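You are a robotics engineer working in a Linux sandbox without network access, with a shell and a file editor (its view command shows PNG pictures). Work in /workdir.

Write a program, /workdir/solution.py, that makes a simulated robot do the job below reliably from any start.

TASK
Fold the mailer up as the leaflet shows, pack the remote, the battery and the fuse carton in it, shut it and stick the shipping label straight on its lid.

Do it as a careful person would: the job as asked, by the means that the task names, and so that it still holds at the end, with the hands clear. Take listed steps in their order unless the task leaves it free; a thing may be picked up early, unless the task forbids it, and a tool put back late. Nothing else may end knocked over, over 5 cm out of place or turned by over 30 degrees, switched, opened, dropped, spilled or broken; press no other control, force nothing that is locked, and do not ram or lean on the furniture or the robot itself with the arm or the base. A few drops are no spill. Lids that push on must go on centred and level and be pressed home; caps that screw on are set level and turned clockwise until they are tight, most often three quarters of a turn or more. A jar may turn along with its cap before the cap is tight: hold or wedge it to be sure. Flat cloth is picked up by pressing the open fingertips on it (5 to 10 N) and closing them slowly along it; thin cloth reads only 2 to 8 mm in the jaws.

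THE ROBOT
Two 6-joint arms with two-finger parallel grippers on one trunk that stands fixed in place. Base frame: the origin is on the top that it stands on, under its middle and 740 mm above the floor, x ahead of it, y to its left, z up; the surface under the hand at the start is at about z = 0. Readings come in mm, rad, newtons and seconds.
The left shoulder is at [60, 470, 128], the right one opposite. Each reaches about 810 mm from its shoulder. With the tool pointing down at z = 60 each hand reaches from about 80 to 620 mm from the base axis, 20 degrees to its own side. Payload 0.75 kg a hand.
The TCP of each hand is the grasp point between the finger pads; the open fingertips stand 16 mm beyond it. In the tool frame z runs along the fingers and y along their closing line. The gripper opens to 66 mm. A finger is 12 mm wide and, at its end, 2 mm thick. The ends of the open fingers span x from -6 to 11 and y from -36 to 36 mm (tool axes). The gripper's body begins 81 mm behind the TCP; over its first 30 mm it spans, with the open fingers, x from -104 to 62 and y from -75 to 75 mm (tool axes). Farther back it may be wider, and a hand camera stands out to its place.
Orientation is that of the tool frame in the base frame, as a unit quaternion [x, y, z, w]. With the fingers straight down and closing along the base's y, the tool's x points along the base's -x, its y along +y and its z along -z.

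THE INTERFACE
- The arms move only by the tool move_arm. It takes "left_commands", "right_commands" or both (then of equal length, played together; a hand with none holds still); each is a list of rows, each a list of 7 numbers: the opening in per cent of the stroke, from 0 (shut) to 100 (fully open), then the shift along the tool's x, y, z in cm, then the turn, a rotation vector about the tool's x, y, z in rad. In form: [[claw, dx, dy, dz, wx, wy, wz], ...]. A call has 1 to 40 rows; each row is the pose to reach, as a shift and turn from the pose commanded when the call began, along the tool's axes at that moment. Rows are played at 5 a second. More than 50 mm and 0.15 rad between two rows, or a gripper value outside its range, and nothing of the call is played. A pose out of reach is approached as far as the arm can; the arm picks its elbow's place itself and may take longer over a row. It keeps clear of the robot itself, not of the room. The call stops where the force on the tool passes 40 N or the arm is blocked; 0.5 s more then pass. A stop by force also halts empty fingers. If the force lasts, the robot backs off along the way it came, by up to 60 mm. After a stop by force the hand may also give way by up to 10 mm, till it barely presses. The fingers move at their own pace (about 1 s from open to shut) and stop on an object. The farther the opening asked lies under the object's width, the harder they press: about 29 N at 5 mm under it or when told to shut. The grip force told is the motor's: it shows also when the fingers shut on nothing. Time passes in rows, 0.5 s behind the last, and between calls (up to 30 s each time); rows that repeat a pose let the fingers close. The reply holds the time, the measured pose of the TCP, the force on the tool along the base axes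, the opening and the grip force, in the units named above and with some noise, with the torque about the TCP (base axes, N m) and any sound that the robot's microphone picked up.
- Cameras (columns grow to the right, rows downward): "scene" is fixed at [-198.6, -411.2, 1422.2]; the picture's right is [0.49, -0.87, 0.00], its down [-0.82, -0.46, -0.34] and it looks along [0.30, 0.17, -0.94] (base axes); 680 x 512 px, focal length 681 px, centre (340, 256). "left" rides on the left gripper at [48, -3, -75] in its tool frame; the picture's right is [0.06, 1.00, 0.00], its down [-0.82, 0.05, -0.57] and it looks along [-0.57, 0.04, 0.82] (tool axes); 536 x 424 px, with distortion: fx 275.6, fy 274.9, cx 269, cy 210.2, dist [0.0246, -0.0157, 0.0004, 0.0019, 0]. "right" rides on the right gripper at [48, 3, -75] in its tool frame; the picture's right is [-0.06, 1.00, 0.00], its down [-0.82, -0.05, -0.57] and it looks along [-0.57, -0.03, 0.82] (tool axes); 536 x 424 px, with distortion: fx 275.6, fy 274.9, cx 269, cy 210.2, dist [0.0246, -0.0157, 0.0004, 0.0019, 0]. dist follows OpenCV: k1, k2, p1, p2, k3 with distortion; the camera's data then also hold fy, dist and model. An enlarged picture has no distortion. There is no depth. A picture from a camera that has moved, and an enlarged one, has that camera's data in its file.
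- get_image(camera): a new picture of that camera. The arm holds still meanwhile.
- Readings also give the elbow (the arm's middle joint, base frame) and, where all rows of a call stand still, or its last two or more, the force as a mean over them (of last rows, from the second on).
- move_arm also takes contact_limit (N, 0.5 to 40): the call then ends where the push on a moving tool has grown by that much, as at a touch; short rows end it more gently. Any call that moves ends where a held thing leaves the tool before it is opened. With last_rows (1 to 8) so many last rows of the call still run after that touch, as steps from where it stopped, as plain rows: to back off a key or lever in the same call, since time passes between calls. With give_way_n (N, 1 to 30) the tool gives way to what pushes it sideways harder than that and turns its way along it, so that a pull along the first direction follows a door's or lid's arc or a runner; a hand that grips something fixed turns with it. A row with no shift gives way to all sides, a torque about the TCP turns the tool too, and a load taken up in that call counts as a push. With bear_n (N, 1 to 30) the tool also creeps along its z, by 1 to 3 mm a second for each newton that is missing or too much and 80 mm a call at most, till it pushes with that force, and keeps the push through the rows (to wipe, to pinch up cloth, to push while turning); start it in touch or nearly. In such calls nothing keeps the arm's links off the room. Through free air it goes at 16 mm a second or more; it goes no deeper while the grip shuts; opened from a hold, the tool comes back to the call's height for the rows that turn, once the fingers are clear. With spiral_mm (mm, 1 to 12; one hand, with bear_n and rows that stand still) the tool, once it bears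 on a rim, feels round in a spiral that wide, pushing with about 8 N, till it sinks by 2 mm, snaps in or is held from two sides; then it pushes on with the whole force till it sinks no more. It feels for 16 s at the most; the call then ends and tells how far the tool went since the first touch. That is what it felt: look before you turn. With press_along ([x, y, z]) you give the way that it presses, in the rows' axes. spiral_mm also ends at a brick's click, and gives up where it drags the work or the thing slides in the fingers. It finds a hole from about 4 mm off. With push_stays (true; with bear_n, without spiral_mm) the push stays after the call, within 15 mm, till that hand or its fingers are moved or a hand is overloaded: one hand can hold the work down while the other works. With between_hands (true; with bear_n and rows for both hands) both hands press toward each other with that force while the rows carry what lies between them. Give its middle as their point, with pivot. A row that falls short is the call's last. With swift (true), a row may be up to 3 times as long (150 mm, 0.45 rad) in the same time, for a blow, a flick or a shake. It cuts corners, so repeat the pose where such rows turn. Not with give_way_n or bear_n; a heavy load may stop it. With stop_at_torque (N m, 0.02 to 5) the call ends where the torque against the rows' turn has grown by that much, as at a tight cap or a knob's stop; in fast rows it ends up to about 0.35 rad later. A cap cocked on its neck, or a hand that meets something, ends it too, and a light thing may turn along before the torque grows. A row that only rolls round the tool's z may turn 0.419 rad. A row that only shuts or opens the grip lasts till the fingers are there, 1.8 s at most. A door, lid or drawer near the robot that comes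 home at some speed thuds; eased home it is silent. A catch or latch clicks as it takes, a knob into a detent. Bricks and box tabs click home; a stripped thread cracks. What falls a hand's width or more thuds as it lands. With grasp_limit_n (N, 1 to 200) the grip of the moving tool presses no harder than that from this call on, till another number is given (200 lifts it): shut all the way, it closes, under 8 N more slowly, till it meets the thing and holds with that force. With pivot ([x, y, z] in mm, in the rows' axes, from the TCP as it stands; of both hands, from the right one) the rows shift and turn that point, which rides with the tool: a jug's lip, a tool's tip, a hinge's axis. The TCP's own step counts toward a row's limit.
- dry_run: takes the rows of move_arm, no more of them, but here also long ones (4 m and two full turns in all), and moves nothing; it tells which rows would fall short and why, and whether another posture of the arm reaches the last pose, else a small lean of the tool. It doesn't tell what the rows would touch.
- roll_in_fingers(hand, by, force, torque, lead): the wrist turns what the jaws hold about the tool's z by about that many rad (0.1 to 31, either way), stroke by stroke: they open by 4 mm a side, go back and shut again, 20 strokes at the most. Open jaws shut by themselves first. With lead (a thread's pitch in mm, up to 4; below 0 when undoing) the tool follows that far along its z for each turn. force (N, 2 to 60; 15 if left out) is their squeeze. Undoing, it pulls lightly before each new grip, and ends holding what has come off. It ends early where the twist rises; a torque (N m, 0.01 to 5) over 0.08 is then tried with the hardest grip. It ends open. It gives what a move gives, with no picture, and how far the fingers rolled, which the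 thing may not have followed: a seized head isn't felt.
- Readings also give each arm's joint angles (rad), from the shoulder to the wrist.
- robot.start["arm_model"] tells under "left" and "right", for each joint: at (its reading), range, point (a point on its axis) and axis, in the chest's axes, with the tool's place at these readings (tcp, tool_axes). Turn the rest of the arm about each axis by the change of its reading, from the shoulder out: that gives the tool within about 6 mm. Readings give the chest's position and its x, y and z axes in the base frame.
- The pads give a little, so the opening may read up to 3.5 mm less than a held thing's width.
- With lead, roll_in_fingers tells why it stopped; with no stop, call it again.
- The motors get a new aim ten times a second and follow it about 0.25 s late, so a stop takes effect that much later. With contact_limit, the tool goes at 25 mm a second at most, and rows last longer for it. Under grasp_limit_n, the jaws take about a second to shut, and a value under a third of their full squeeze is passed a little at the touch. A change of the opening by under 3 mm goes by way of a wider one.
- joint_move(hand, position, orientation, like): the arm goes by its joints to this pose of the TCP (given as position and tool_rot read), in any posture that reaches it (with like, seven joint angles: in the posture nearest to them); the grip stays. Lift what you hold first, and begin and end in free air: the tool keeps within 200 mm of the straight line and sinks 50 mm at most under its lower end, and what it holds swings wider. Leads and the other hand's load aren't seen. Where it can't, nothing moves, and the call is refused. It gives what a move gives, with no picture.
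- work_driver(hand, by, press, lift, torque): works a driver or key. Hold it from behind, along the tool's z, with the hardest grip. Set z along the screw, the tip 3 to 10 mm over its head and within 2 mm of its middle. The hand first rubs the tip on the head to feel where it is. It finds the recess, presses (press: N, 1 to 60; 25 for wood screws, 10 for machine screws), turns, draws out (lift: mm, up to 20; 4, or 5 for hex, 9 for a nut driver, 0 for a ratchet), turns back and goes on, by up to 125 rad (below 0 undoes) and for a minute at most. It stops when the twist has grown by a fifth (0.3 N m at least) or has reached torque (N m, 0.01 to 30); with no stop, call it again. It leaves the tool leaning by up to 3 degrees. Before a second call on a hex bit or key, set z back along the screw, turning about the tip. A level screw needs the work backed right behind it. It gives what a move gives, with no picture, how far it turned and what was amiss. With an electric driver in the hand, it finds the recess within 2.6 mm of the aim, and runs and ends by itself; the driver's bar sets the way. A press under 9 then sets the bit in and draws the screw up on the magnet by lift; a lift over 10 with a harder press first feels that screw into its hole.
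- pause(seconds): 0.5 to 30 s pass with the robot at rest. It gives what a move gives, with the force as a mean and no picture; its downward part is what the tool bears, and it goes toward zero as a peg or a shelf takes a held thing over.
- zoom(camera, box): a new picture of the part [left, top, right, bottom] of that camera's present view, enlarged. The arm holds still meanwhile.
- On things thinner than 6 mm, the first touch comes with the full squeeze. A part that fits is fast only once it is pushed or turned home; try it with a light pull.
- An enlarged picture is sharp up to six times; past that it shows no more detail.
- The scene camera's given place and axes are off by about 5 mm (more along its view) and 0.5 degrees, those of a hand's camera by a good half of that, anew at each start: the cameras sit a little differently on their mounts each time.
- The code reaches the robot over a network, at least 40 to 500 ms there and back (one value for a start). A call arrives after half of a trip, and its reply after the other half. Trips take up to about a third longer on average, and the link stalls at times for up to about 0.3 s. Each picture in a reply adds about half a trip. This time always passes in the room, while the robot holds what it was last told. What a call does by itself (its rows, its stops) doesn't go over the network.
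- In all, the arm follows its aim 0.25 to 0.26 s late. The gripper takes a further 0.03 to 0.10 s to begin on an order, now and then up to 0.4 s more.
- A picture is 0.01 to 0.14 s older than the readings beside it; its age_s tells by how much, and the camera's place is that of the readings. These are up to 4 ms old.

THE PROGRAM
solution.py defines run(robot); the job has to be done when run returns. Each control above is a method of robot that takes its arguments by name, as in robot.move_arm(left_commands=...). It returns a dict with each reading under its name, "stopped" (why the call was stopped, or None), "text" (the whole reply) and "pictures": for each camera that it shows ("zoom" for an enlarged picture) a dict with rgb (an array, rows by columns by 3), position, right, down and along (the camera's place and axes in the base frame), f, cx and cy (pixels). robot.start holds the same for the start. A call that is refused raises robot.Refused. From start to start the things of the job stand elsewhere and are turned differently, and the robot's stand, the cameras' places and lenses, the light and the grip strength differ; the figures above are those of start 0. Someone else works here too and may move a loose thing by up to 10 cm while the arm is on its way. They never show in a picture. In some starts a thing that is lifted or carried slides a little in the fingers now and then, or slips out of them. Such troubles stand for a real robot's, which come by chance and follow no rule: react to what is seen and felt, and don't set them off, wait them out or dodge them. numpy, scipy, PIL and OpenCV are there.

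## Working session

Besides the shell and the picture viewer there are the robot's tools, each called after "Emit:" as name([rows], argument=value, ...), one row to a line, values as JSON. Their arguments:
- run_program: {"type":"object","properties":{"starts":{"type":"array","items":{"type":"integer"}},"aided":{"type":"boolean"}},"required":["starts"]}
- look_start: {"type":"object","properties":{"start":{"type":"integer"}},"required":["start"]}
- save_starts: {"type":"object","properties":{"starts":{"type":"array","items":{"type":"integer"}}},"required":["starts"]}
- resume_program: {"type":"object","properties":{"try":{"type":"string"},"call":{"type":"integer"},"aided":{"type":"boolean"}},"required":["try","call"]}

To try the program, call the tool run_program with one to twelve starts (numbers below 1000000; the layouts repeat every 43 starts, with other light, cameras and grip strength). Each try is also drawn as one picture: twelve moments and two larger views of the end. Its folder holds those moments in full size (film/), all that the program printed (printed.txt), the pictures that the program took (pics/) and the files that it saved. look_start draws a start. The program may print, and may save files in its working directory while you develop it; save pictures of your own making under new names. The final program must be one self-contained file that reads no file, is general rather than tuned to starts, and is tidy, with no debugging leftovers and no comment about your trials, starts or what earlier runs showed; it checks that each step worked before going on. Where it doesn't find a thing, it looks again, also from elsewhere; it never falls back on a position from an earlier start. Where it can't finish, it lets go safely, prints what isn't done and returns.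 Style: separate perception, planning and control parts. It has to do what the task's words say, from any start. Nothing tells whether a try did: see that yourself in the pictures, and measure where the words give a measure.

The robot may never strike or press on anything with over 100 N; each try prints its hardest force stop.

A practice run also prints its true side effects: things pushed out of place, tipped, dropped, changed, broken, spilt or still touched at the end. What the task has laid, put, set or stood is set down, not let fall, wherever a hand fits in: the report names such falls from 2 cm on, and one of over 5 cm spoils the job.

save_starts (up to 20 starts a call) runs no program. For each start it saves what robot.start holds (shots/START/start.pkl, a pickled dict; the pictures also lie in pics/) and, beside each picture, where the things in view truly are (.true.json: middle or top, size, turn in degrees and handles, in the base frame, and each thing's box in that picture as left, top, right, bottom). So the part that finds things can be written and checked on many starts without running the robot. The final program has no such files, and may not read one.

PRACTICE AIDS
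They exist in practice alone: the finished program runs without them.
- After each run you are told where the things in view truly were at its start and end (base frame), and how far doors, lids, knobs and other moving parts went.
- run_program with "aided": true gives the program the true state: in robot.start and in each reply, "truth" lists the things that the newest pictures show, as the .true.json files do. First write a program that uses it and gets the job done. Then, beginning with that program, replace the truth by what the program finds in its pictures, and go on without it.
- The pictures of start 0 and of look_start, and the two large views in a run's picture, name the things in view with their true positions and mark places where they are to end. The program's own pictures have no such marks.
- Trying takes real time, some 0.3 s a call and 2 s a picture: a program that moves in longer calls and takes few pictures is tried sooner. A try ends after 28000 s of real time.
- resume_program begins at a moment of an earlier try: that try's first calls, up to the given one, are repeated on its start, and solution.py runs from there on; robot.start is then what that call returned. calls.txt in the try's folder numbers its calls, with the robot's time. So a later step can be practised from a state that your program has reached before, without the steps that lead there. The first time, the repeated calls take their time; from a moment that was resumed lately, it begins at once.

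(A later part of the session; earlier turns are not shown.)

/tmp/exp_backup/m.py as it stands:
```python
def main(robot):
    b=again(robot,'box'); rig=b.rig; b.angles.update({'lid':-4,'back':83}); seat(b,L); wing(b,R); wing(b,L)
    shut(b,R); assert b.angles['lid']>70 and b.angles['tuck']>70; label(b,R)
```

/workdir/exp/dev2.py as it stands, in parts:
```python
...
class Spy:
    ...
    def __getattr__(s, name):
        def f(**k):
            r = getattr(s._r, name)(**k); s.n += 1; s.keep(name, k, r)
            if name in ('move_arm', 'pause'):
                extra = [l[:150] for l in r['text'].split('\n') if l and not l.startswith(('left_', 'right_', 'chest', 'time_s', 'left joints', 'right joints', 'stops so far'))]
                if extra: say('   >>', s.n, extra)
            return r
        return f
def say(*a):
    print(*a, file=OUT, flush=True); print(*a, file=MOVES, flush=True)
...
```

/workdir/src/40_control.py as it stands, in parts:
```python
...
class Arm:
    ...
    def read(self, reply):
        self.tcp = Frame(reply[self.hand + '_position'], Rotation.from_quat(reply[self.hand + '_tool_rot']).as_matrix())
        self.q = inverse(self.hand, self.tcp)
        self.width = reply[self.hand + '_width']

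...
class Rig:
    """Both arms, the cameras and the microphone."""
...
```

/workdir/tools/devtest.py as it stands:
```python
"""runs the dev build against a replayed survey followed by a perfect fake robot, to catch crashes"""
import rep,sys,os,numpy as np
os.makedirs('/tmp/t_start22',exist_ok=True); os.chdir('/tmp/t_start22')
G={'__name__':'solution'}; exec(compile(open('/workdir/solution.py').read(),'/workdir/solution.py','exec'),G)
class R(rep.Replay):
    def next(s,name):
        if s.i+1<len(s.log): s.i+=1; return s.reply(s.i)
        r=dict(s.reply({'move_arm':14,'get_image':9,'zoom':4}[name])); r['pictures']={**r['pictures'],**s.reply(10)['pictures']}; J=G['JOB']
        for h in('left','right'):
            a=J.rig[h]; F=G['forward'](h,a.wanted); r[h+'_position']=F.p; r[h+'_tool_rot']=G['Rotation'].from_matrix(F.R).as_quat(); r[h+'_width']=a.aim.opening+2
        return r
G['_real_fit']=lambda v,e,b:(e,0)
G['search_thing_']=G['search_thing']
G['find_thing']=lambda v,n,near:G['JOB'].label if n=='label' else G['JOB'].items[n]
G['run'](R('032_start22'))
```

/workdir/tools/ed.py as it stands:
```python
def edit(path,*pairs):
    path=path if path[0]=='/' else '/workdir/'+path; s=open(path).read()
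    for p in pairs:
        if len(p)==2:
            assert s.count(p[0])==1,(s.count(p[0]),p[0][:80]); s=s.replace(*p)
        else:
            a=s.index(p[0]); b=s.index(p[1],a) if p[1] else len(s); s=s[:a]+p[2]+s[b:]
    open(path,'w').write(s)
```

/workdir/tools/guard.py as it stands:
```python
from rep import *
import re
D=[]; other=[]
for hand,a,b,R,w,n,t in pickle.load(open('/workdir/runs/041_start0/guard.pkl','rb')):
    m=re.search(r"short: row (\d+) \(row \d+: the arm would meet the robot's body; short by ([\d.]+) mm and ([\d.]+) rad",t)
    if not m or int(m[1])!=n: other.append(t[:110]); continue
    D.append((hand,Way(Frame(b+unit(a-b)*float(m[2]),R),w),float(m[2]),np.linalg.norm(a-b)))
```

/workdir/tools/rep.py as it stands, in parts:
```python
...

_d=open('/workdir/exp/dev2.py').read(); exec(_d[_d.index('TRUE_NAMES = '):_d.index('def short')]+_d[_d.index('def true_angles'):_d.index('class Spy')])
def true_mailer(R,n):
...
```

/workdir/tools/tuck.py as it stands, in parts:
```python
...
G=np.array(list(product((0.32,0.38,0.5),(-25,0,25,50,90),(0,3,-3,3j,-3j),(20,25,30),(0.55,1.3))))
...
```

View /tmp/a.png

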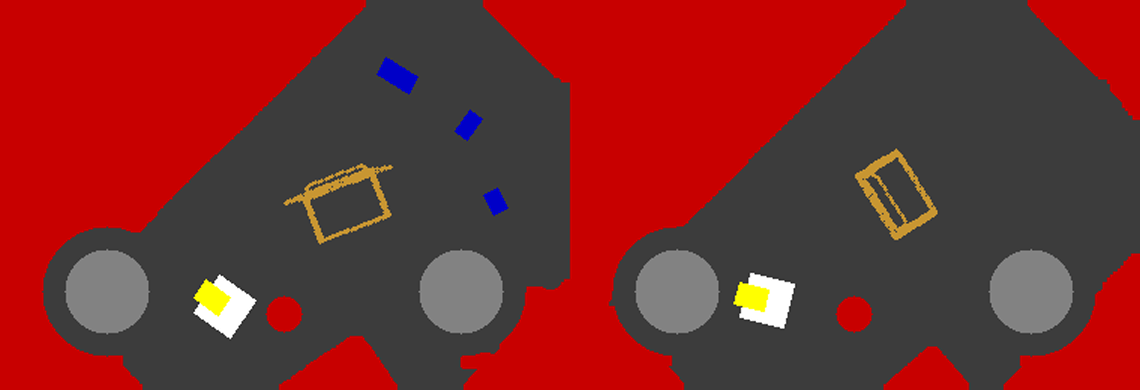

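```bash
cd /workdir
cat >> tools/devtest.py <<'E'
print(open('out.txt').read()[-900:])
E
tools/py.sh <<'E'
from ed import edit
edit('tools/devtest.py',("G['_real_fit']=","R.dry_run=lambda s,**k:{'text':'','pictures':{}}\nG['SLABS']['label'].fit=lambda v,f,r:f if r[0]==12 or G['JOB'].tries['lay the label',] else None\nG['_real_fit']="))
edit('exp/dev2.py',("            return r\n        return f","            if name == 'dry_run' and 'short' in r['text']: say('   dry', s.n, r['text'][28:130])\n            return r\n        return f"))
E
./mk.sh exp/dev2.py exp/m.py; cd tools; timeout 550 python3 devtest.py 2>&1 | grep -v '^$' | tail -12 | cut -c1-200; rm -rf /tmp/src042; cp -r ../src /tmp/src042
```

```text
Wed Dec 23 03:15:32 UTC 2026
  by right slack 84
  #420 14s (285,0,-97.0) d(0,0,-0.0)  ERR(45,-2,-7.6) F86 B86 L95 oR90 rR87 iR93 beR90 oL90 rL87 iL93 beL90 feL90 wL91
@420 press_label
  by right slack 84
  #430 14s (285,0,-97.0) d(0,0,-0.0)  ERR(45,-2,-7.6) F86 B86 L95 oR90 rR87 iR93 beR90 oL90 rL87 iL93 beL90 feL90 wL91
@430 press_label
  by right slack 84
  #440 14s (285,0,-97.0) d(0,0,-0.0)  ERR(45,-2,-7.6) F86 B86 L95 oR90 rR87 iR93 beR90 oL90 rL87 iL93 beL90 feL90 wL91
@440 press_label
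  by right slack 84
  GET CLEAR None
END 14s real 50s  | rem[-221  251    8] 164 t0 bat[-345   31    8] -37 t0 fus[-231 -124    8] 40 t0 shi[410 -20  75] 18 t0
```

```bash
cd /workdir; cat exp/dev2.py; cat exp/m.py; cat mk.sh; wc -l src/*
```

```text
# ---------------- development only ----------------
import pickle, os, sys, time, types, traceback
np.set_printoptions(precision=1, suppress=True, linewidth=200)
TRUE_NAMES = {'front': 'front wall', 'back': 'back wall', 'lid': 'lid', 'tuck': 'tuck flap'}
for _s, _w in ((1, 'right'), (-1, 'left')):
    for _k, _n in (('outer', 'outer wall'), ('rim', 'wall top'), ('inner', 'inner wall'), ('back ear', 'back ear'), ('front ear', 'front ear'), ('wing', 'lid wing')):
        TRUE_NAMES[_k, _s] = f'{_w} {_n}'
def short(n): return n[0].upper() if isinstance(n, str) else ''.join(w[0] for w in n[0].split()) + ('R' if n[1] > 0 else 'L')
def fmt(A, lim=2.5): return ' '.join(f'{short(n)}{a:.0f}' for n, a in A.items() if abs(a) > lim)
def fpose(F): return f'({F.p[0]:.0f},{F.p[1]:.0f},{F.yaw / DEG:.1f})'
def start_no(): return int(re.search(r'start(\d+)', os.getcwd())[1])
def true_angles(T):
    A = {}
    if 'mailer' in T and T['mailer']['tilt'] < 2:
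        R = rot_z(T['mailer']['yaw'] * DEG)
        for n, child, sign in (('front', 'front ear', -1), ('back', 'back ear', 1), ('lid', 'wing', 1)):
            for s in (1, -1):
                t = T.get('mailer ' + TRUE_NAMES[child, s])
                if t: a = np.array(t['axis']) @ R * -s * sign; A[n] = np.arctan2(a[2], a[1] * sign) / DEG; A[n] += 360 * (A[n] < -90)
        if 'mailer back wall' in T: A['back'] = T['mailer back wall']['now']
        if 'lid' in A:
            if 'back' in A: A['lid'] -= A['back']
            elif 'mailer lid' in T: A['back'] = A['lid'] - T['mailer lid']['now']
            else: del A['lid']
    return {**A, **{n: T['mailer ' + w]['now'] for n, w in TRUE_NAMES.items() if 'mailer ' + w in T}}
def chain_known(n, A): n = PANELS[n][0]; return n == 'floor' or (n in A and chain_known(n, A))
def true_pose(T, A):
    P, Q = [], []
    for n, w in TRUE_NAMES.items():
        if 'mailer ' + w in T and chain_known(n, A):
            u, v = PANELS[n][1]
            if not isinstance(n, str): v = {'back ear': 95, 'front ear': -95, 'wing': 186}.get(n[0], 0)
            P.append(panel_frame(n, A)((u, v, 1.5))[:2]); Q.append(T['mailer ' + w]['pivot'][:2])
    if 'mailer' in T:
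        t = T['mailer']; F = on_table(*t['centre'][:2], t['yaw'] * DEG)
        for u in (-60, 60): P.append((u, 0)); Q.append(F((u, 0, 0))[:2])
    if len(P) < 2: return None
    P, Q = np.array(P) @ (1, 1j), np.array(Q) @ (1, 1j)
    a = np.angle(((Q - Q.mean()) * (P - P.mean()).conj()).sum()); c = Q.mean() - P.mean() * np.exp(1j * a)
    return on_table(c.real, c.imag, a)
class Spy:
    def __init__(s, robot):
        s._r, s.start, s.Refused, s.n, s.log, s.t = robot, robot.start, robot.Refused, 0, [], 0
        s.T, s.fresh, s.G = {}, {}, None; s.keep('start', {}, robot.start)
    def keep(s, name, k, r):
        new = {t['name']: t for t in r.get('truth') or []}
        if name == 'move_arm': s.fresh = {}
        s.T.update(new); s.fresh.update(new); s.t = r.get('time_s', s.t); s.last = r if 'left_force' in r else s.last
        pics = {c: {a: b for a, b in p.items() if a != 'rgb'} for c, p in r['pictures'].items()} if name in ('start', 'get_image', 'zoom') else {}
        s.log.append((s.n, name, k if name != 'move_arm' else None, {**{a: r[a] for a in r if a != 'pictures'}, 'pictures': pics}))
    def __getattr__(s, name):
        def f(**k):
            r = getattr(s._r, name)(**k); s.n += 1; s.keep(name, k, r)
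            if name in ('move_arm', 'pause'):
                extra = [l[:150] for l in r['text'].split('\n') if l and not l.startswith(('left_', 'right_', 'chest', 'time_s', 'left joints', 'right joints', 'stops so far'))]
                if extra: say('   >>', s.n, extra)
            if name == 'dry_run' and 'short' in r['text']: say('   dry', s.n, r['text'][28:130])
            return r
        return f
def say(*a):
    print(*a, file=OUT, flush=True); print(*a, file=MOVES, flush=True)
def caller():
    f = sys._getframe(2)
    while f.f_code.co_name in ('hold', 'leave', 'swing'): f = f.f_back
    return f'{f.f_code.co_name}:{f.f_lineno}'
TAGS, DATA = {}, []
_go, _move, _perform, _look, _real_fit = Plan.go, Rig.move, Rig.perform, Rig.look, fit_mailer
def go(p, *a, **k): _go(p, *a, **k); TAGS[id(p.moves[-1][1])] = (p.moves[-1], caller())
def move(rig, ways, *a, tag=None, **k):
    tag = tag or caller()
    try: _move(rig, ways, *a, **k)
    finally:
        M = JOB.mailer.frame if JOB.mailer else Frame(); o = f'#{SPY.n} {SPY.t:.0f}s {tag}'
        for h in ways:
            arm = rig[h]; o += f' {h[0]}{M.local(arm.frame.p).round().astype(int)} e{(M.R.T @ (arm.frame.p - arm.aim.frame.p))} F{(M.R.T @ SPY.last[h + "_force"]).round().astype(int)} w{arm.width:.0f}'
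        t = SPY.fresh.get('mailer')
        print(re.sub(r'\[ ', '[', re.sub(' +', ' ', o)), '|', f"{t['centre']} {t['yaw']:.0f} t{t['tilt']}".replace('.0', '') if t else '', fmt(true_angles(SPY.fresh)), file=MOVES, flush=True)
def perform(rig, moves, frame=Frame()):
    _perform(rig, [(ways, dict(how, tag=TAGS.get(id(how), (0, 'slide'))[1])) for ways, how in moves], frame)
def look(rig, hand):
    v = _look(rig, hand); v.n = SPY.n
    DATA.append(('view', SPY.n, hand, v.frame, v.q, rig[hand].mount, rig[hand].width, caller())); return v
Plan.go, Rig.move, Rig.perform, Rig.look = go, move, perform, look
def full_truth(guess):
    A = true_angles(SPY.fresh); F = true_pose(SPY.fresh, A)
    return guess.changed(SPY.G @ F, A) if F and SPY.G else None
def fit_mailer(views, expected, before):
    t = time.process_time(); got, doubt = _real_fit(views, expected, before); true = full_truth(got)
    DATA.append(('mailer', [v.n for v in views], *(m and m.changed() for m in (expected, before, true, got)), set(true_angles(SPY.fresh))))
    o = f'  #{SPY.n} {SPY.t:.0f}s {fpose(got.frame)} d{fpose(expected.frame.inverse() @ got.frame)} ' + fmt({n: a for n, a in got.angles.items() if max(abs(a - before.angles[n]), abs(a - expected.angles[n])) > 2.5}, -1)
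    if true:
        D, bad = true.frame.inverse() @ got.frame, fmt({n: a - true.angles[n] for n, a in got.angles.items() if n[0] not in ('rim', 'inner') or abs(a - true.angles[n]) > 9}, 4.5)
        if bad or np.linalg.norm(D.p) > 2 or abs(D.yaw) > 0.015: o += f' ERR{fpose(D)} ' + bad
    say(o + f' doubt{doubt:.2f}' * int(doubt > 0.025)); return got, doubt
def off_truth(name, F):
    t = SPY.T.get('shipping label' if name == 'label' else name)
    if F is None: return 'NONE'
    if not t or not SPY.G: return fpose(F)
    D = (SPY.G @ on_table(*t['centre'][:2], t['yaw'] * DEG)).inverse() @ F
    return 'err' + fpose(on_table(*D.p[:2], D.yaw if name == 'label' else wrap(2 * D.yaw) / 2))
def wrap_call(owner, name, after=None, before=None):
    f = getattr(owner, name) if owner else globals()[name]
    def g(*a, **k):
        if before: before(*a)
        r = f(*a, **k)
        if after: after(r, *a)
        return r
    setattr(owner, name, g) if owner else globals().__setitem__(name, g)
def gauge(r, job, views):
    F = true_pose(SPY.fresh, dict.fromkeys(PANELS, 0))
    if F: SPY.G = job.mailer.frame @ F.inverse()
    say('calib', len(job.rounds[-1]), '/', len(views), fpose(job.mailer.frame), 'gauge', F and fpose(F.inverse() @ job.mailer.frame))
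def checkpoint(tag):
    robot, JOB.rig.robot = JOB.rig.robot, None
    os.makedirs('ck', exist_ok=True); d = {k: v for k, v in JOB.__dict__.items() if not callable(v) or k == 'label'}; d['rig'] = {k: v for k, v in JOB.rig.__dict__.items() if k not in ('scene', 'room')}
    if not os.path.exists('ck/fixed.pkl'):
        sc = View.__new__(View); sc.__dict__.update({k: v for k, v in JOB.rig.scene.__dict__.items() if k in ('focal', 'centre', 'dist', 'frame', 'free')})
        pickle.dump((JOB.fixed, sc), open('ck/fixed.pkl', 'wb'))
    del d['fixed']; pickle.dump((d, SPY.G, SPY.T), open(f'ck/{SPY.n}.pkl', 'wb')); JOB.rig.robot = robot
    say(f'@{SPY.n} {tag}')
def in_box():
    F = true_pose(SPY.T, {})
    return ' '.join(f"{k[:3]}{F.local(t['centre']).round()} {wrap(t['yaw'] * DEG - F.yaw) / DEG:.0f} t{t.get('tilt')}" for k, t in SPY.T.items() if k in (*ITEMS, 'shipping label')).replace('.', '') if F else ''
wrap_call(Job, 'calibrate', gauge)
wrap_call(Job, 'survey', lambda r, j: say('survey', *(n[:3] + ' ' + off_truth(n, F) for n, F in {**j.items, 'label': j.label}.items())))
wrap_call(Job, 'do_step', before=lambda j, step: checkpoint(step.__name__))
wrap_call(Job, 'slide_to', before=lambda j, goal, *a: say('  slide to', goal * (1, 1, 1 / DEG)))
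wrap_call(Job, 'count', before=lambda j, *w: w[-1] in HANDS and say('  by', w[-1], f'slack {j.best_plan(pose_of(j.mailer.frame))[0]:.0f}'))
wrap_call(Job, 'get_clear', before=lambda j: say('  GET CLEAR', j.load and j.load[1]))
for _n in ('set_up', 'pack', 'stick', 'inspect'): wrap_call(Job, _n, (lambda r, j: say('  ', in_box())) if _n == 'pack' else None, lambda j, n=_n: checkpoint(n))
wrap_call(None, 'find_thing', lambda r, v, n, near: say(f'  #{SPY.n} saw', n, off_truth(n, r)))
wrap_call(None, 'parking_place', lambda r, room, n, *a: say('  park', n, fpose(r)))
wrap_call(None, 'label_options', lambda r, *a: say('  label', r and (round(r[0][0]), r[0][1:])))
wrap_call(None, 'find_in_box', lambda r, v, m, n: say('  in box', n, r and fpose(r)))
wrap_call(None, 'nudges', lambda r, room, n, *a: say('  nudge', n, round(r[0][0])))
wrap_call(SLABS['label'], 'fit', lambda r, v, f, *a: (DATA.append(('label', v.n, f, r)), say('  label fit', r and fpose(f.inverse() @ r))))
_run, _Job = run, Job
def limited(count): return lambda j, *w, most=None: count(j, *w, most=min(most or MOST, 3 * MOST + 2))
MOST = 2
def run(robot):
    global SPY, JOB, OUT, MOVES, Job, VARIANT
    mod = sys.modules['sol'] = types.ModuleType('sol')
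    for n, c in list(globals().items()):
        if isinstance(c, type) and c.__module__ in (Spy.__module__, 'sol') and c is not Spy: c.__module__ = 'sol'; setattr(mod, c.__name__, c)
    SPY, OUT, MOVES, t0, VARIANT = Spy(robot), open('out.txt', 'w'), open('moves.txt', 'w'), time.time(), start_no()
    if RESUME:
        d, SPY.G, SPY.T = pickle.load(open(f'/workdir/runs/{RESUME[0]}/ck/{RESUME[1]}.pkl', 'rb')); SPY.n = RESUME[1]
        JOB, rig = _Job.__new__(_Job), Rig.__new__(Rig); rig.__dict__.update(d['rig']); JOB.__dict__.update(d); JOB.rig, rig.robot = rig, SPY
        JOB.fixed, rig.scene = pickle.load(open(f'/workdir/runs/{RESUME[0]}/ck/fixed.pkl', 'rb')); JOB.tries.clear(); rig.room = JOB.fixed; JOB.__dict__.setdefault('pinch', None)
    else: JOB = _Job(SPY)
    for n in ('survey', 'set_up', 'fold', 'pack', 'stick', 'inspect'):
        if n not in STAGES: setattr(JOB, n, lambda: None)
    Job = lambda robot: JOB
    _Job.count = limited(_Job.count)
    try: _run(SPY)
    except Exception: say(*[f'{f.name}:{f.lineno}' for f in traceback.extract_tb(sys.exc_info()[2])[-5:]], repr(sys.exc_info()[1])[:200]); print('CRASH')
    finally:
        Job = _Job
        say(f'END {SPY.t:.0f}s real {time.time() - t0:.0f}s', fmt(true_angles(SPY.T)), '|', in_box())
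        pickle.dump((SPY.log, DATA, SPY.G), open('log.pkl', 'wb')); print('\n' * 1990)
RESUME, STAGES = None, 'survey set_up fold pack stick inspect'
MOST = 3
#!/bin/bash
cd /workdir; cat src/*.py "$@" > solution.py; python3 -m py_compile solution.py; date
   252 src/10_geometry.py
   334 src/20_perception.py
   212 src/25_mailer.py
   312 src/30_planning.py
   344 src/33_steps.py
   244 src/36_handling.py
   228 src/40_control.py
   406 src/50_job.py
  2332 total
```

```bash
cd /workdir; cat tools/devtest.py
```

```text
"""runs the dev build against a replayed survey followed by a perfect fake robot, to catch crashes"""
import rep,sys,os,numpy as np
os.makedirs('/tmp/t_start22',exist_ok=True); os.chdir('/tmp/t_start22')
G={'__name__':'solution'}; exec(compile(open('/workdir/solution.py').read(),'/workdir/solution.py','exec'),G)
class R(rep.Replay):
    def next(s,name):
        if s.i+1<len(s.log): s.i+=1; return s.reply(s.i)
        r=dict(s.reply({'move_arm':14,'get_image':9,'zoom':4}[name])); r['pictures']={**r['pictures'],**s.reply(10)['pictures']}; J=G['JOB']
        for h in('left','right'):
            a=J.rig[h]; F=G['forward'](h,a.wanted); r[h+'_position']=F.p; r[h+'_tool_rot']=G['Rotation'].from_matrix(F.R).as_quat(); r[h+'_width']=a.aim.opening+2
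        return r
R.dry_run=lambda s,**k:{'text':'','pictures':{}}
G['SLABS']['label'].fit=lambda v,f,r:f if r[0]==12 or G['JOB'].tries['lay the label',] else None
G['_real_fit']=lambda v,e,b:(e,0)
G['search_thing_']=G['search_thing']
G['find_thing']=lambda v,n,near:G['JOB'].label if n=='label' else G['JOB'].items[n]
G['run'](R('032_start22'))
print(open('out.txt').read()[-900:])
```

```bash
cd /workdir; sed -i 's/^    _perform(rig, \[(ways/    return _perform(rig, [(ways/' exp/dev2.py; grep -n "_perform(rig" exp/dev2.py; ./mk.sh exp/dev2.py exp/m.py; cd tools; timeout 550 python3 devtest.py | grep -v '^$' | tail -30
```

```text
81:    return _perform(rig, [(ways, dict(how, tag=TAGS.get(id(how), (0, 'slide'))[1])) for ways, how in moves], frame)
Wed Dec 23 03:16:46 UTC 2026
4s (285,0,-97.0) d(0,0,-0.0) L45 T61 ERR(45,-2,-7.6) F86 B86 L45 oR90 rR87 iR93 beR90 oL90 rL87 iL93 beL90 feL90 wL91
@368 tuck_in
  by right slack 29
  #376 14s (285,0,-97.0) d(0,0,-0.0) L80 T95 ERR(45,-2,-7.6) F86 B86 L80 oR90 rR87 iR93 beR90 oL90 rL87 iL93 beL90 feL90 wL91
@376 press_lid
  by right slack 84
  #385 14s (285,0,-97.0) d(0,0,-0.0) L95 T84 ERR(45,-2,-7.6) F86 B86 L95 oR90 rR87 iR93 beR90 oL90 rL87 iL93 beL90 feL90 wL91
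@385 stick
  label (6, ('right', (52, -45, 0), 1))
  #409 14s (285,0,-97.0) d(0,0,-0.0)  ERR(45,-2,-7.6) F86 B86 L95 oR90 rR87 iR93 beR90 oL90 rL87 iL93 beL90 feL90 wL91
@410 press_label
  by right slack 84
  #420 14s (285,0,-97.0) d(0,0,-0.0)  ERR(45,-2,-7.6) F86 B86 L95 oR90 rR87 iR93 beR90 oL90 rL87 iL93 beL90 feL90 wL91
@420 inspect
END 14s real 55s  | rem[-221  251    8] 164 t0 bat[-345   31    8] -37 t0 fus[-231 -124    8] 40 t0 shi[410 -20  75] 18 t0
```

Emit:
run_program(starts=[172,174,185,189,198,205,209,216,249,235,236,244], aided=true)

```text
start 172: the program ran to its end; ended at 949 s after 396 calls; force stops 0; side effects: none; picture: runs/042_start172/film.png
truly, at the start (base frame, mm): mailer middle [290.0, -92.0, 2.0], turned 45.0 degrees; remote middle [264.0, 201.0, 8.0], turned -106.0 degrees; mailer inside top [287.0, -89.0, 3.0], turned 45.0 degrees; battery middle [27.0, 209.0, 8.0], turned 26.0 degrees; fuse carton middle [316.0, 294.0, 8.0], turned 125.0 degrees; shipping label middle [231.0, -466.0, 75.0], turned -107.0 degrees; mailer right back ear middle [309.0, 60.0, 2.0], turned to 0.0 degrees (shut 90.0, open 0.0); mailer right lid wing middle [236.0, 121.0, 2.0], turned to 0.0 degrees (shut 90.0, open 0.0); mailer right wall top middle [411.0, 31.0, 2.0], turned to 0.0 degrees (shut 90.0, open 0.0); mailer right inner wall middle [438.0, 59.0, 2.0], turned to 0.0 degrees (shut 90.0, open 0.0); mailer right outer wall middle [384.0, 4.0, 2.0], turned to -0.0 degrees (shut 90.0, open 0.0); mailer back wall middle [223.0, -25.0, 2.0], turned to -0.0 degrees (shut 90.0, open 0.0); mailer front wall middle [357.0, -158.0, 2.0], turned to 0.0 degrees (shut 90.0, open 0.0); mailer lid middle [156.0, 40.0, 2.0], turned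 to -0.0 degrees (shut 90.0, open 0.0); mailer left front ear middle [271.0, -244.0, 2.0], turned to -0.0 degrees (shut 90.0, open 0.0); mailer right front ear middle [441.0, -71.0, 2.0], turned to -0.0 degrees (shut 90.0, open 0.0)
truly, at the end (base frame, mm): mailer middle [296.0, 26.0, 2.0], turned -91.0 degrees; remote middle [304.0, 77.0, 11.0], turned -91.0 degrees; mailer inside top [300.0, 26.0, 3.0], turned -91.0 degrees; battery middle [299.0, -34.0, 11.0], turned -86.0 degrees; fuse carton middle [296.0, 20.0, 11.0], turned -91.0 degrees; shipping label middle [301.0, 11.0, 72.0], turned 90.0 degrees; mailer left wall top middle [298.0, 121.0, 72.0], turned to 94.7 degrees (shut 90.0, open 0.0); mailer right wall top middle [295.0, -70.0, 72.0], turned to 94.7 degrees (shut 90.0, open 0.0); mailer left outer wall middle [298.0, 124.0, 37.0], turned to 89.6 degrees (shut 90.0, open 0.0); mailer left lid wing middle [306.0, 111.0, 44.0], turned to 92.4 degrees (shut 90.0, open 0.0); mailer right outer wall middle [295.0, -73.0, 37.0], turned to 89.6 degrees (shut 90.0, open 0.0); mailer left back ear middle [333.0, 120.0, 38.0], turned to 89.5 degrees (shut 90.0, open 0.0); mailer right lid wing middle [303.0, -62.0, 43.0], turned to 89.2 degrees (shut 90.0, open 0.0); mailer right back ear middle [330.0, -70.0, 38.0], turned to 89.5 degrees (shut 90.0, open 0.0); mailer left inner wall middle [298.0, 117.0, 37.0], turned to 84.7 degrees (shut 90.0, open 0.0); mailer right inner wall middle [295.0, -66.0, 37.0], turned to 84.7 degrees (shut 90.0, open 0.0)
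truly, parts that move: mailer right back ear turns from 90 (shut) to 0 (open) degrees: 0 at the start, -10.9 to 137 on the way, 89.5 at the end; mailer right lid wing turns from 90 (shut) to 0 (open) degrees: 0 at the start, 0 to 159.5 on the way, 89.2 at the end; mailer right wall top turns from 90 (shut) to 0 (open) degrees: 0 at the start, -0.3 to 97.4 on the way, 94.7 at the end; mailer right inner wall turns from 90 (shut) to 0 (open) degrees: 0 at the start, 0 to 101 on the way, 84.7 at the end; mailer right outer wall turns from 90 (shut) to 0 (open) degrees: -0 at the start, -0.3 to 90.4 on the way, 89.6 at the end; mailer back wall turns from 90 (shut) to 0 (open) degrees: -0 at the start, -0 to 91.1 on the way, 85.2 at the end; mailer front wall turns from 90 (shut) to 0 (open) degrees: 0 at the start, 0 to 143.7 on the way, 85.5 at the end; mailer lid turns from 90 (shut) to 0 (open) degrees: -0 at the start, -42.2 to 97.2 on the way, 97.1 at the end

start 174: the program ran to its end; ended at 924 s after 396 calls; force stops 0; side effects: none; picture: runs/042_start174/film.png
truly, at the start (base frame, mm): mailer middle [287.0, -5.0, 2.0], turned 161.0 degrees; remote middle [152.0, 259.0, 8.0], turned 167.0 degrees; mailer inside top [285.0, -9.0, 3.0], turned 161.0 degrees; battery middle [331.0, 201.0, 8.0], turned 122.0 degrees; fuse carton middle [355.0, 378.0, 8.0], turned -112.0 degrees; shipping label middle [232.0, -490.0, 75.0], turned -55.0 degrees; mailer left outer wall middle [413.0, -49.0, 2.0], turned to -0.0 degrees (shut 90.0, open 0.0); mailer left back ear middle [371.0, -133.0, 2.0], turned to 0.0 degrees (shut 90.0, open 0.0); mailer left wall top middle [450.0, -62.0, 2.0], turned to 0.0 degrees (shut 90.0, open 0.0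); mailer back wall middle [255.0, -94.0, 2.0], turned to -0.0 degrees (shut 90.0, open 0.0); mailer left front ear middle [432.0, 43.0, 2.0], turned to -0.0 degrees (shut 90.0, open 0.0); mailer front wall middle [318.0, 84.0, 2.0], turned to 0.0 degrees (shut 90.0, open 0.0); mailer left inner wall middle [486.0, -74.0, 2.0], turned to 0.0 degrees (shut 90.0, open 0.0); mailer left lid wing middle [332.0, -219.0, 2.0], turned to 0.0 degrees (shut 90.0, open 0.0); mailer lid middle [225.0, -182.0, 2.0], turned to -0.0 degrees (shut 90.0, open 0.0); mailer right back ear middle [141.0, -53.0, 2.0], turned to 0.0 degrees (shut 90.0, open 0.0)
truly, at the end (base frame, mm): mailer middle [329.0, 18.0, 2.0], turned -76.0 degrees; remote middle [324.0, 69.0, 11.0], turned 104.0 degrees; mailer inside top [333.0, 19.0, 3.0], turned -76.0 degrees; battery middle [342.0, -38.0, 11.0], turned -75.0 degrees; fuse carton middle [332.0, 13.0, 11.0], turned 104.0 degrees; shipping label middle [349.0, 7.0, 72.0], turned -73.0 degrees; mailer left wall top middle [307.0, 110.0, 73.0], turned to 86.8 degrees (shut 90.0, open 0.0); mailer right wall top middle [352.0, -75.0, 73.0], turned to 85.9 degrees (shut 90.0, open 0.0); mailer left outer wall middle [306.0, 114.0, 37.0], turned to 89.6 degrees (shut 90.0, open 0.0); mailer left lid wing middle [319.0, 104.0, 43.0], turned to 92.7 degrees (shut 90.0, open 0.0); mailer left back ear middle [342.0, 119.0, 38.0], turned to 89.5 degrees (shut 90.0, open 0.0); mailer right outer wall middle [353.0, -78.0, 37.0], turned to 89.6 degrees (shut 90.0, open 0.0); mailer right lid wing middle [360.0, -65.0, 43.0], turned to 89.2 degrees (shut 90.0, open 0.0); mailer left inner wall middle [308.0, 107.0, 38.0], turned to 92.6 degrees (shut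 90.0, open 0.0); mailer right back ear middle [387.0, -66.0, 38.0], turned to 89.5 degrees (shut 90.0, open 0.0); mailer right inner wall middle [351.0, -71.0, 38.0], turned to 93.5 degrees (shut 90.0, open 0.0)
truly, parts that move: mailer left outer wall turns from 90 (shut) to 0 (open) degrees: -0 at the start, -0 to 90.4 on the way, 89.6 at the end; mailer left back ear turns from 90 (shut) to 0 (open) degrees: 0 at the start, -0.9 to 139.9 on the way, 89.5 at the end; mailer left wall top turns from 90 (shut) to 0 (open) degrees: 0 at the start, 0 to 98.3 on the way, 86.8 at the end; mailer back wall turns from 90 (shut) to 0 (open) degrees: -0 at the start, -0 to 91.1 on the way, 84 at the end; mailer left front ear turns from 90 (shut) to 0 (open) degrees: -0 at the start, -6.6 to 149.3 on the way, 89.5 at the end; mailer front wall turns from 90 (shut) to 0 (open) degrees: 0 at the start, 0 to 143.2 on the way, 85 at the end; mailer left inner wall turns from 90 (shut) to 0 (open) degrees: 0 at the start, 0 to 104.2 on the way, 92.6 at the end; mailer left lid wing turns from 90 (shut) to 0 (open) degrees: 0 at the start, 0 to 167.8 on the way, 92.7 at the end

start 185: the program ran to its end; ended at 882 s after 559 calls; force stops 0; side effects: none; picture: runs/042_start185/film.png
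truly, at the start (base frame, mm): mailer middle [183.0, 47.0, 2.0], turned -107.0 degrees; remote middle [447.0, 333.0, 8.0], turned 2.0 degrees; mailer inside top [187.0, 46.0, 3.0], turned -107.0 degrees; battery middle [196.0, 446.0, 8.0], turned -145.0 degrees; fuse carton middle [331.0, 398.0, 8.0], turned 68.0 degrees; shipping label middle [181.0, -285.0, 75.0], turned -124.0 degrees; mailer back wall middle [274.0, 18.0, 2.0], turned to -0.0 degrees (shut 90.0, open 0.0); mailer lid middle [362.0, -9.0, 2.0], turned to -0.0 degrees (shut 90.0, open 0.0); mailer right back ear middle [236.0, -97.0, 2.0], turned to 0.0 degrees (shut 90.0, open 0.0); mailer right lid wing middle [328.0, -118.0, 2.0], turned to 0.0 degrees (shut 90.0, open 0.0); mailer left back ear middle [308.0, 135.0, 2.0], turned to 0.0 degrees (shut 90.0, open 0.0); mailer left lid wing middle [396.0, 99.0, 2.0], turned to 0.0 degrees (shut 90.0, open 0.0); mailer tuck flap middle [447.0, -36.0, 2.0], turned to -0.0 degrees (shut 90.0, open 0.0); mailer right outer wall middle [143.0, -81.0, 2.0], turned to -0.0 degrees (shut 90.0, open 0.0); mailer left outer wall middle [223.0, 175.0, 2.0], turned to -0.0 degrees (shut 90.0, open 0.0); mailer right wall top middle [132.0, -118.0, 2.0], turned to 0.0 degrees (shut 90.0, open 0.0)
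truly, at the end (base frame, mm): mailer middle [319.0, 30.0, 2.0], turned -83.0 degrees; remote middle [320.0, 81.0, 11.0], turned -83.0 degrees; mailer inside top [323.0, 30.0, 3.0], turned -83.0 degrees; battery middle [196.0, 446.0, 8.0], turned -145.0 degrees; fuse carton middle [331.0, 398.0, 8.0], turned 68.0 degrees; shipping label middle [181.0, -285.0, 75.0], turned -124.0 degrees; mailer right lid wing middle [399.0, -49.0, 135.0], turned to 87.6 degrees (shut 90.0, open 0.0); mailer left lid wing middle [377.0, 122.0, 135.0], turned to 94.4 degrees (shut 90.0, open 0.0); mailer right wall top middle [331.0, -65.0, 73.0], turned to 80.6 degrees (shut 90.0, open 0.0); mailer left wall top middle [307.0, 124.0, 73.0], turned to 82.8 degrees (shut 90.0, open 0.0); mailer right outer wall middle [331.0, -68.0, 37.0], turned to 89.7 degrees (shut 90.0, open 0.0); mailer right back ear middle [367.0, -60.0, 38.0], turned to 89.5 degrees (shut 90.0, open 0.0); mailer tuck flap middle [454.0, 46.0, 202.0], turned to -7.1 degrees (shut 90.0, open 0.0); mailer right inner wall middle [331.0, -61.0, 39.0], turned to 98.7 degrees (shut 90.0, open 0.0); mailer left outer wall middle [307.0, 127.0, 37.0], turned to 89.6 degrees (shut 90.0, open 0.0); mailer left back ear middle [344.0, 128.0, 38.0], turned to 89.7 degrees (shut 90.0, open 0.0)
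truly, parts that move: mailer back wall turns from 90 (shut) to 0 (open) degrees: -0 at the start, -0 to 91 on the way, 83.4 at the end; mailer lid turns from 90 (shut) to 0 (open) degrees: -0 at the start, -41.7 to 12.6 on the way, -19.8 at the end; mailer right back ear turns from 90 (shut) to 0 (open) degrees: 0 at the start, -11.1 to 134 on the way, 89.5 at the end; mailer right lid wing turns from 90 (shut) to 0 (open) degrees: 0 at the start, 0 to 158.9 on the way, 87.6 at the end; mailer left back ear turns from 90 (shut) to 0 (open) degrees: 0 at the start, -1.1 to 140.9 on the way, 89.7 at the end; mailer left lid wing turns from 90 (shut) to 0 (open) degrees: 0 at the start, 0 to 169.7 on the way, 94.4 at the end; mailer tuck flap turns from 90 (shut) to 0 (open) degrees: -0 at the start, -21.1 to -0 on the way, -7.1 at the end; mailer right outer wall turns from 90 (shut) to 0 (open) degrees: -0 at the start, -0.4 to 90.4 on the way, 89.7 at the end
Stopped: this kept failing: look at the battery. Not done: packing the items, shutting the lid, sticking the label on, pressing the label down, checking the parcel.

start 189: the program ran to its end; ended at 911 s after 392 calls; force stops 0; side effects: none; picture: runs/042_start189/film.png
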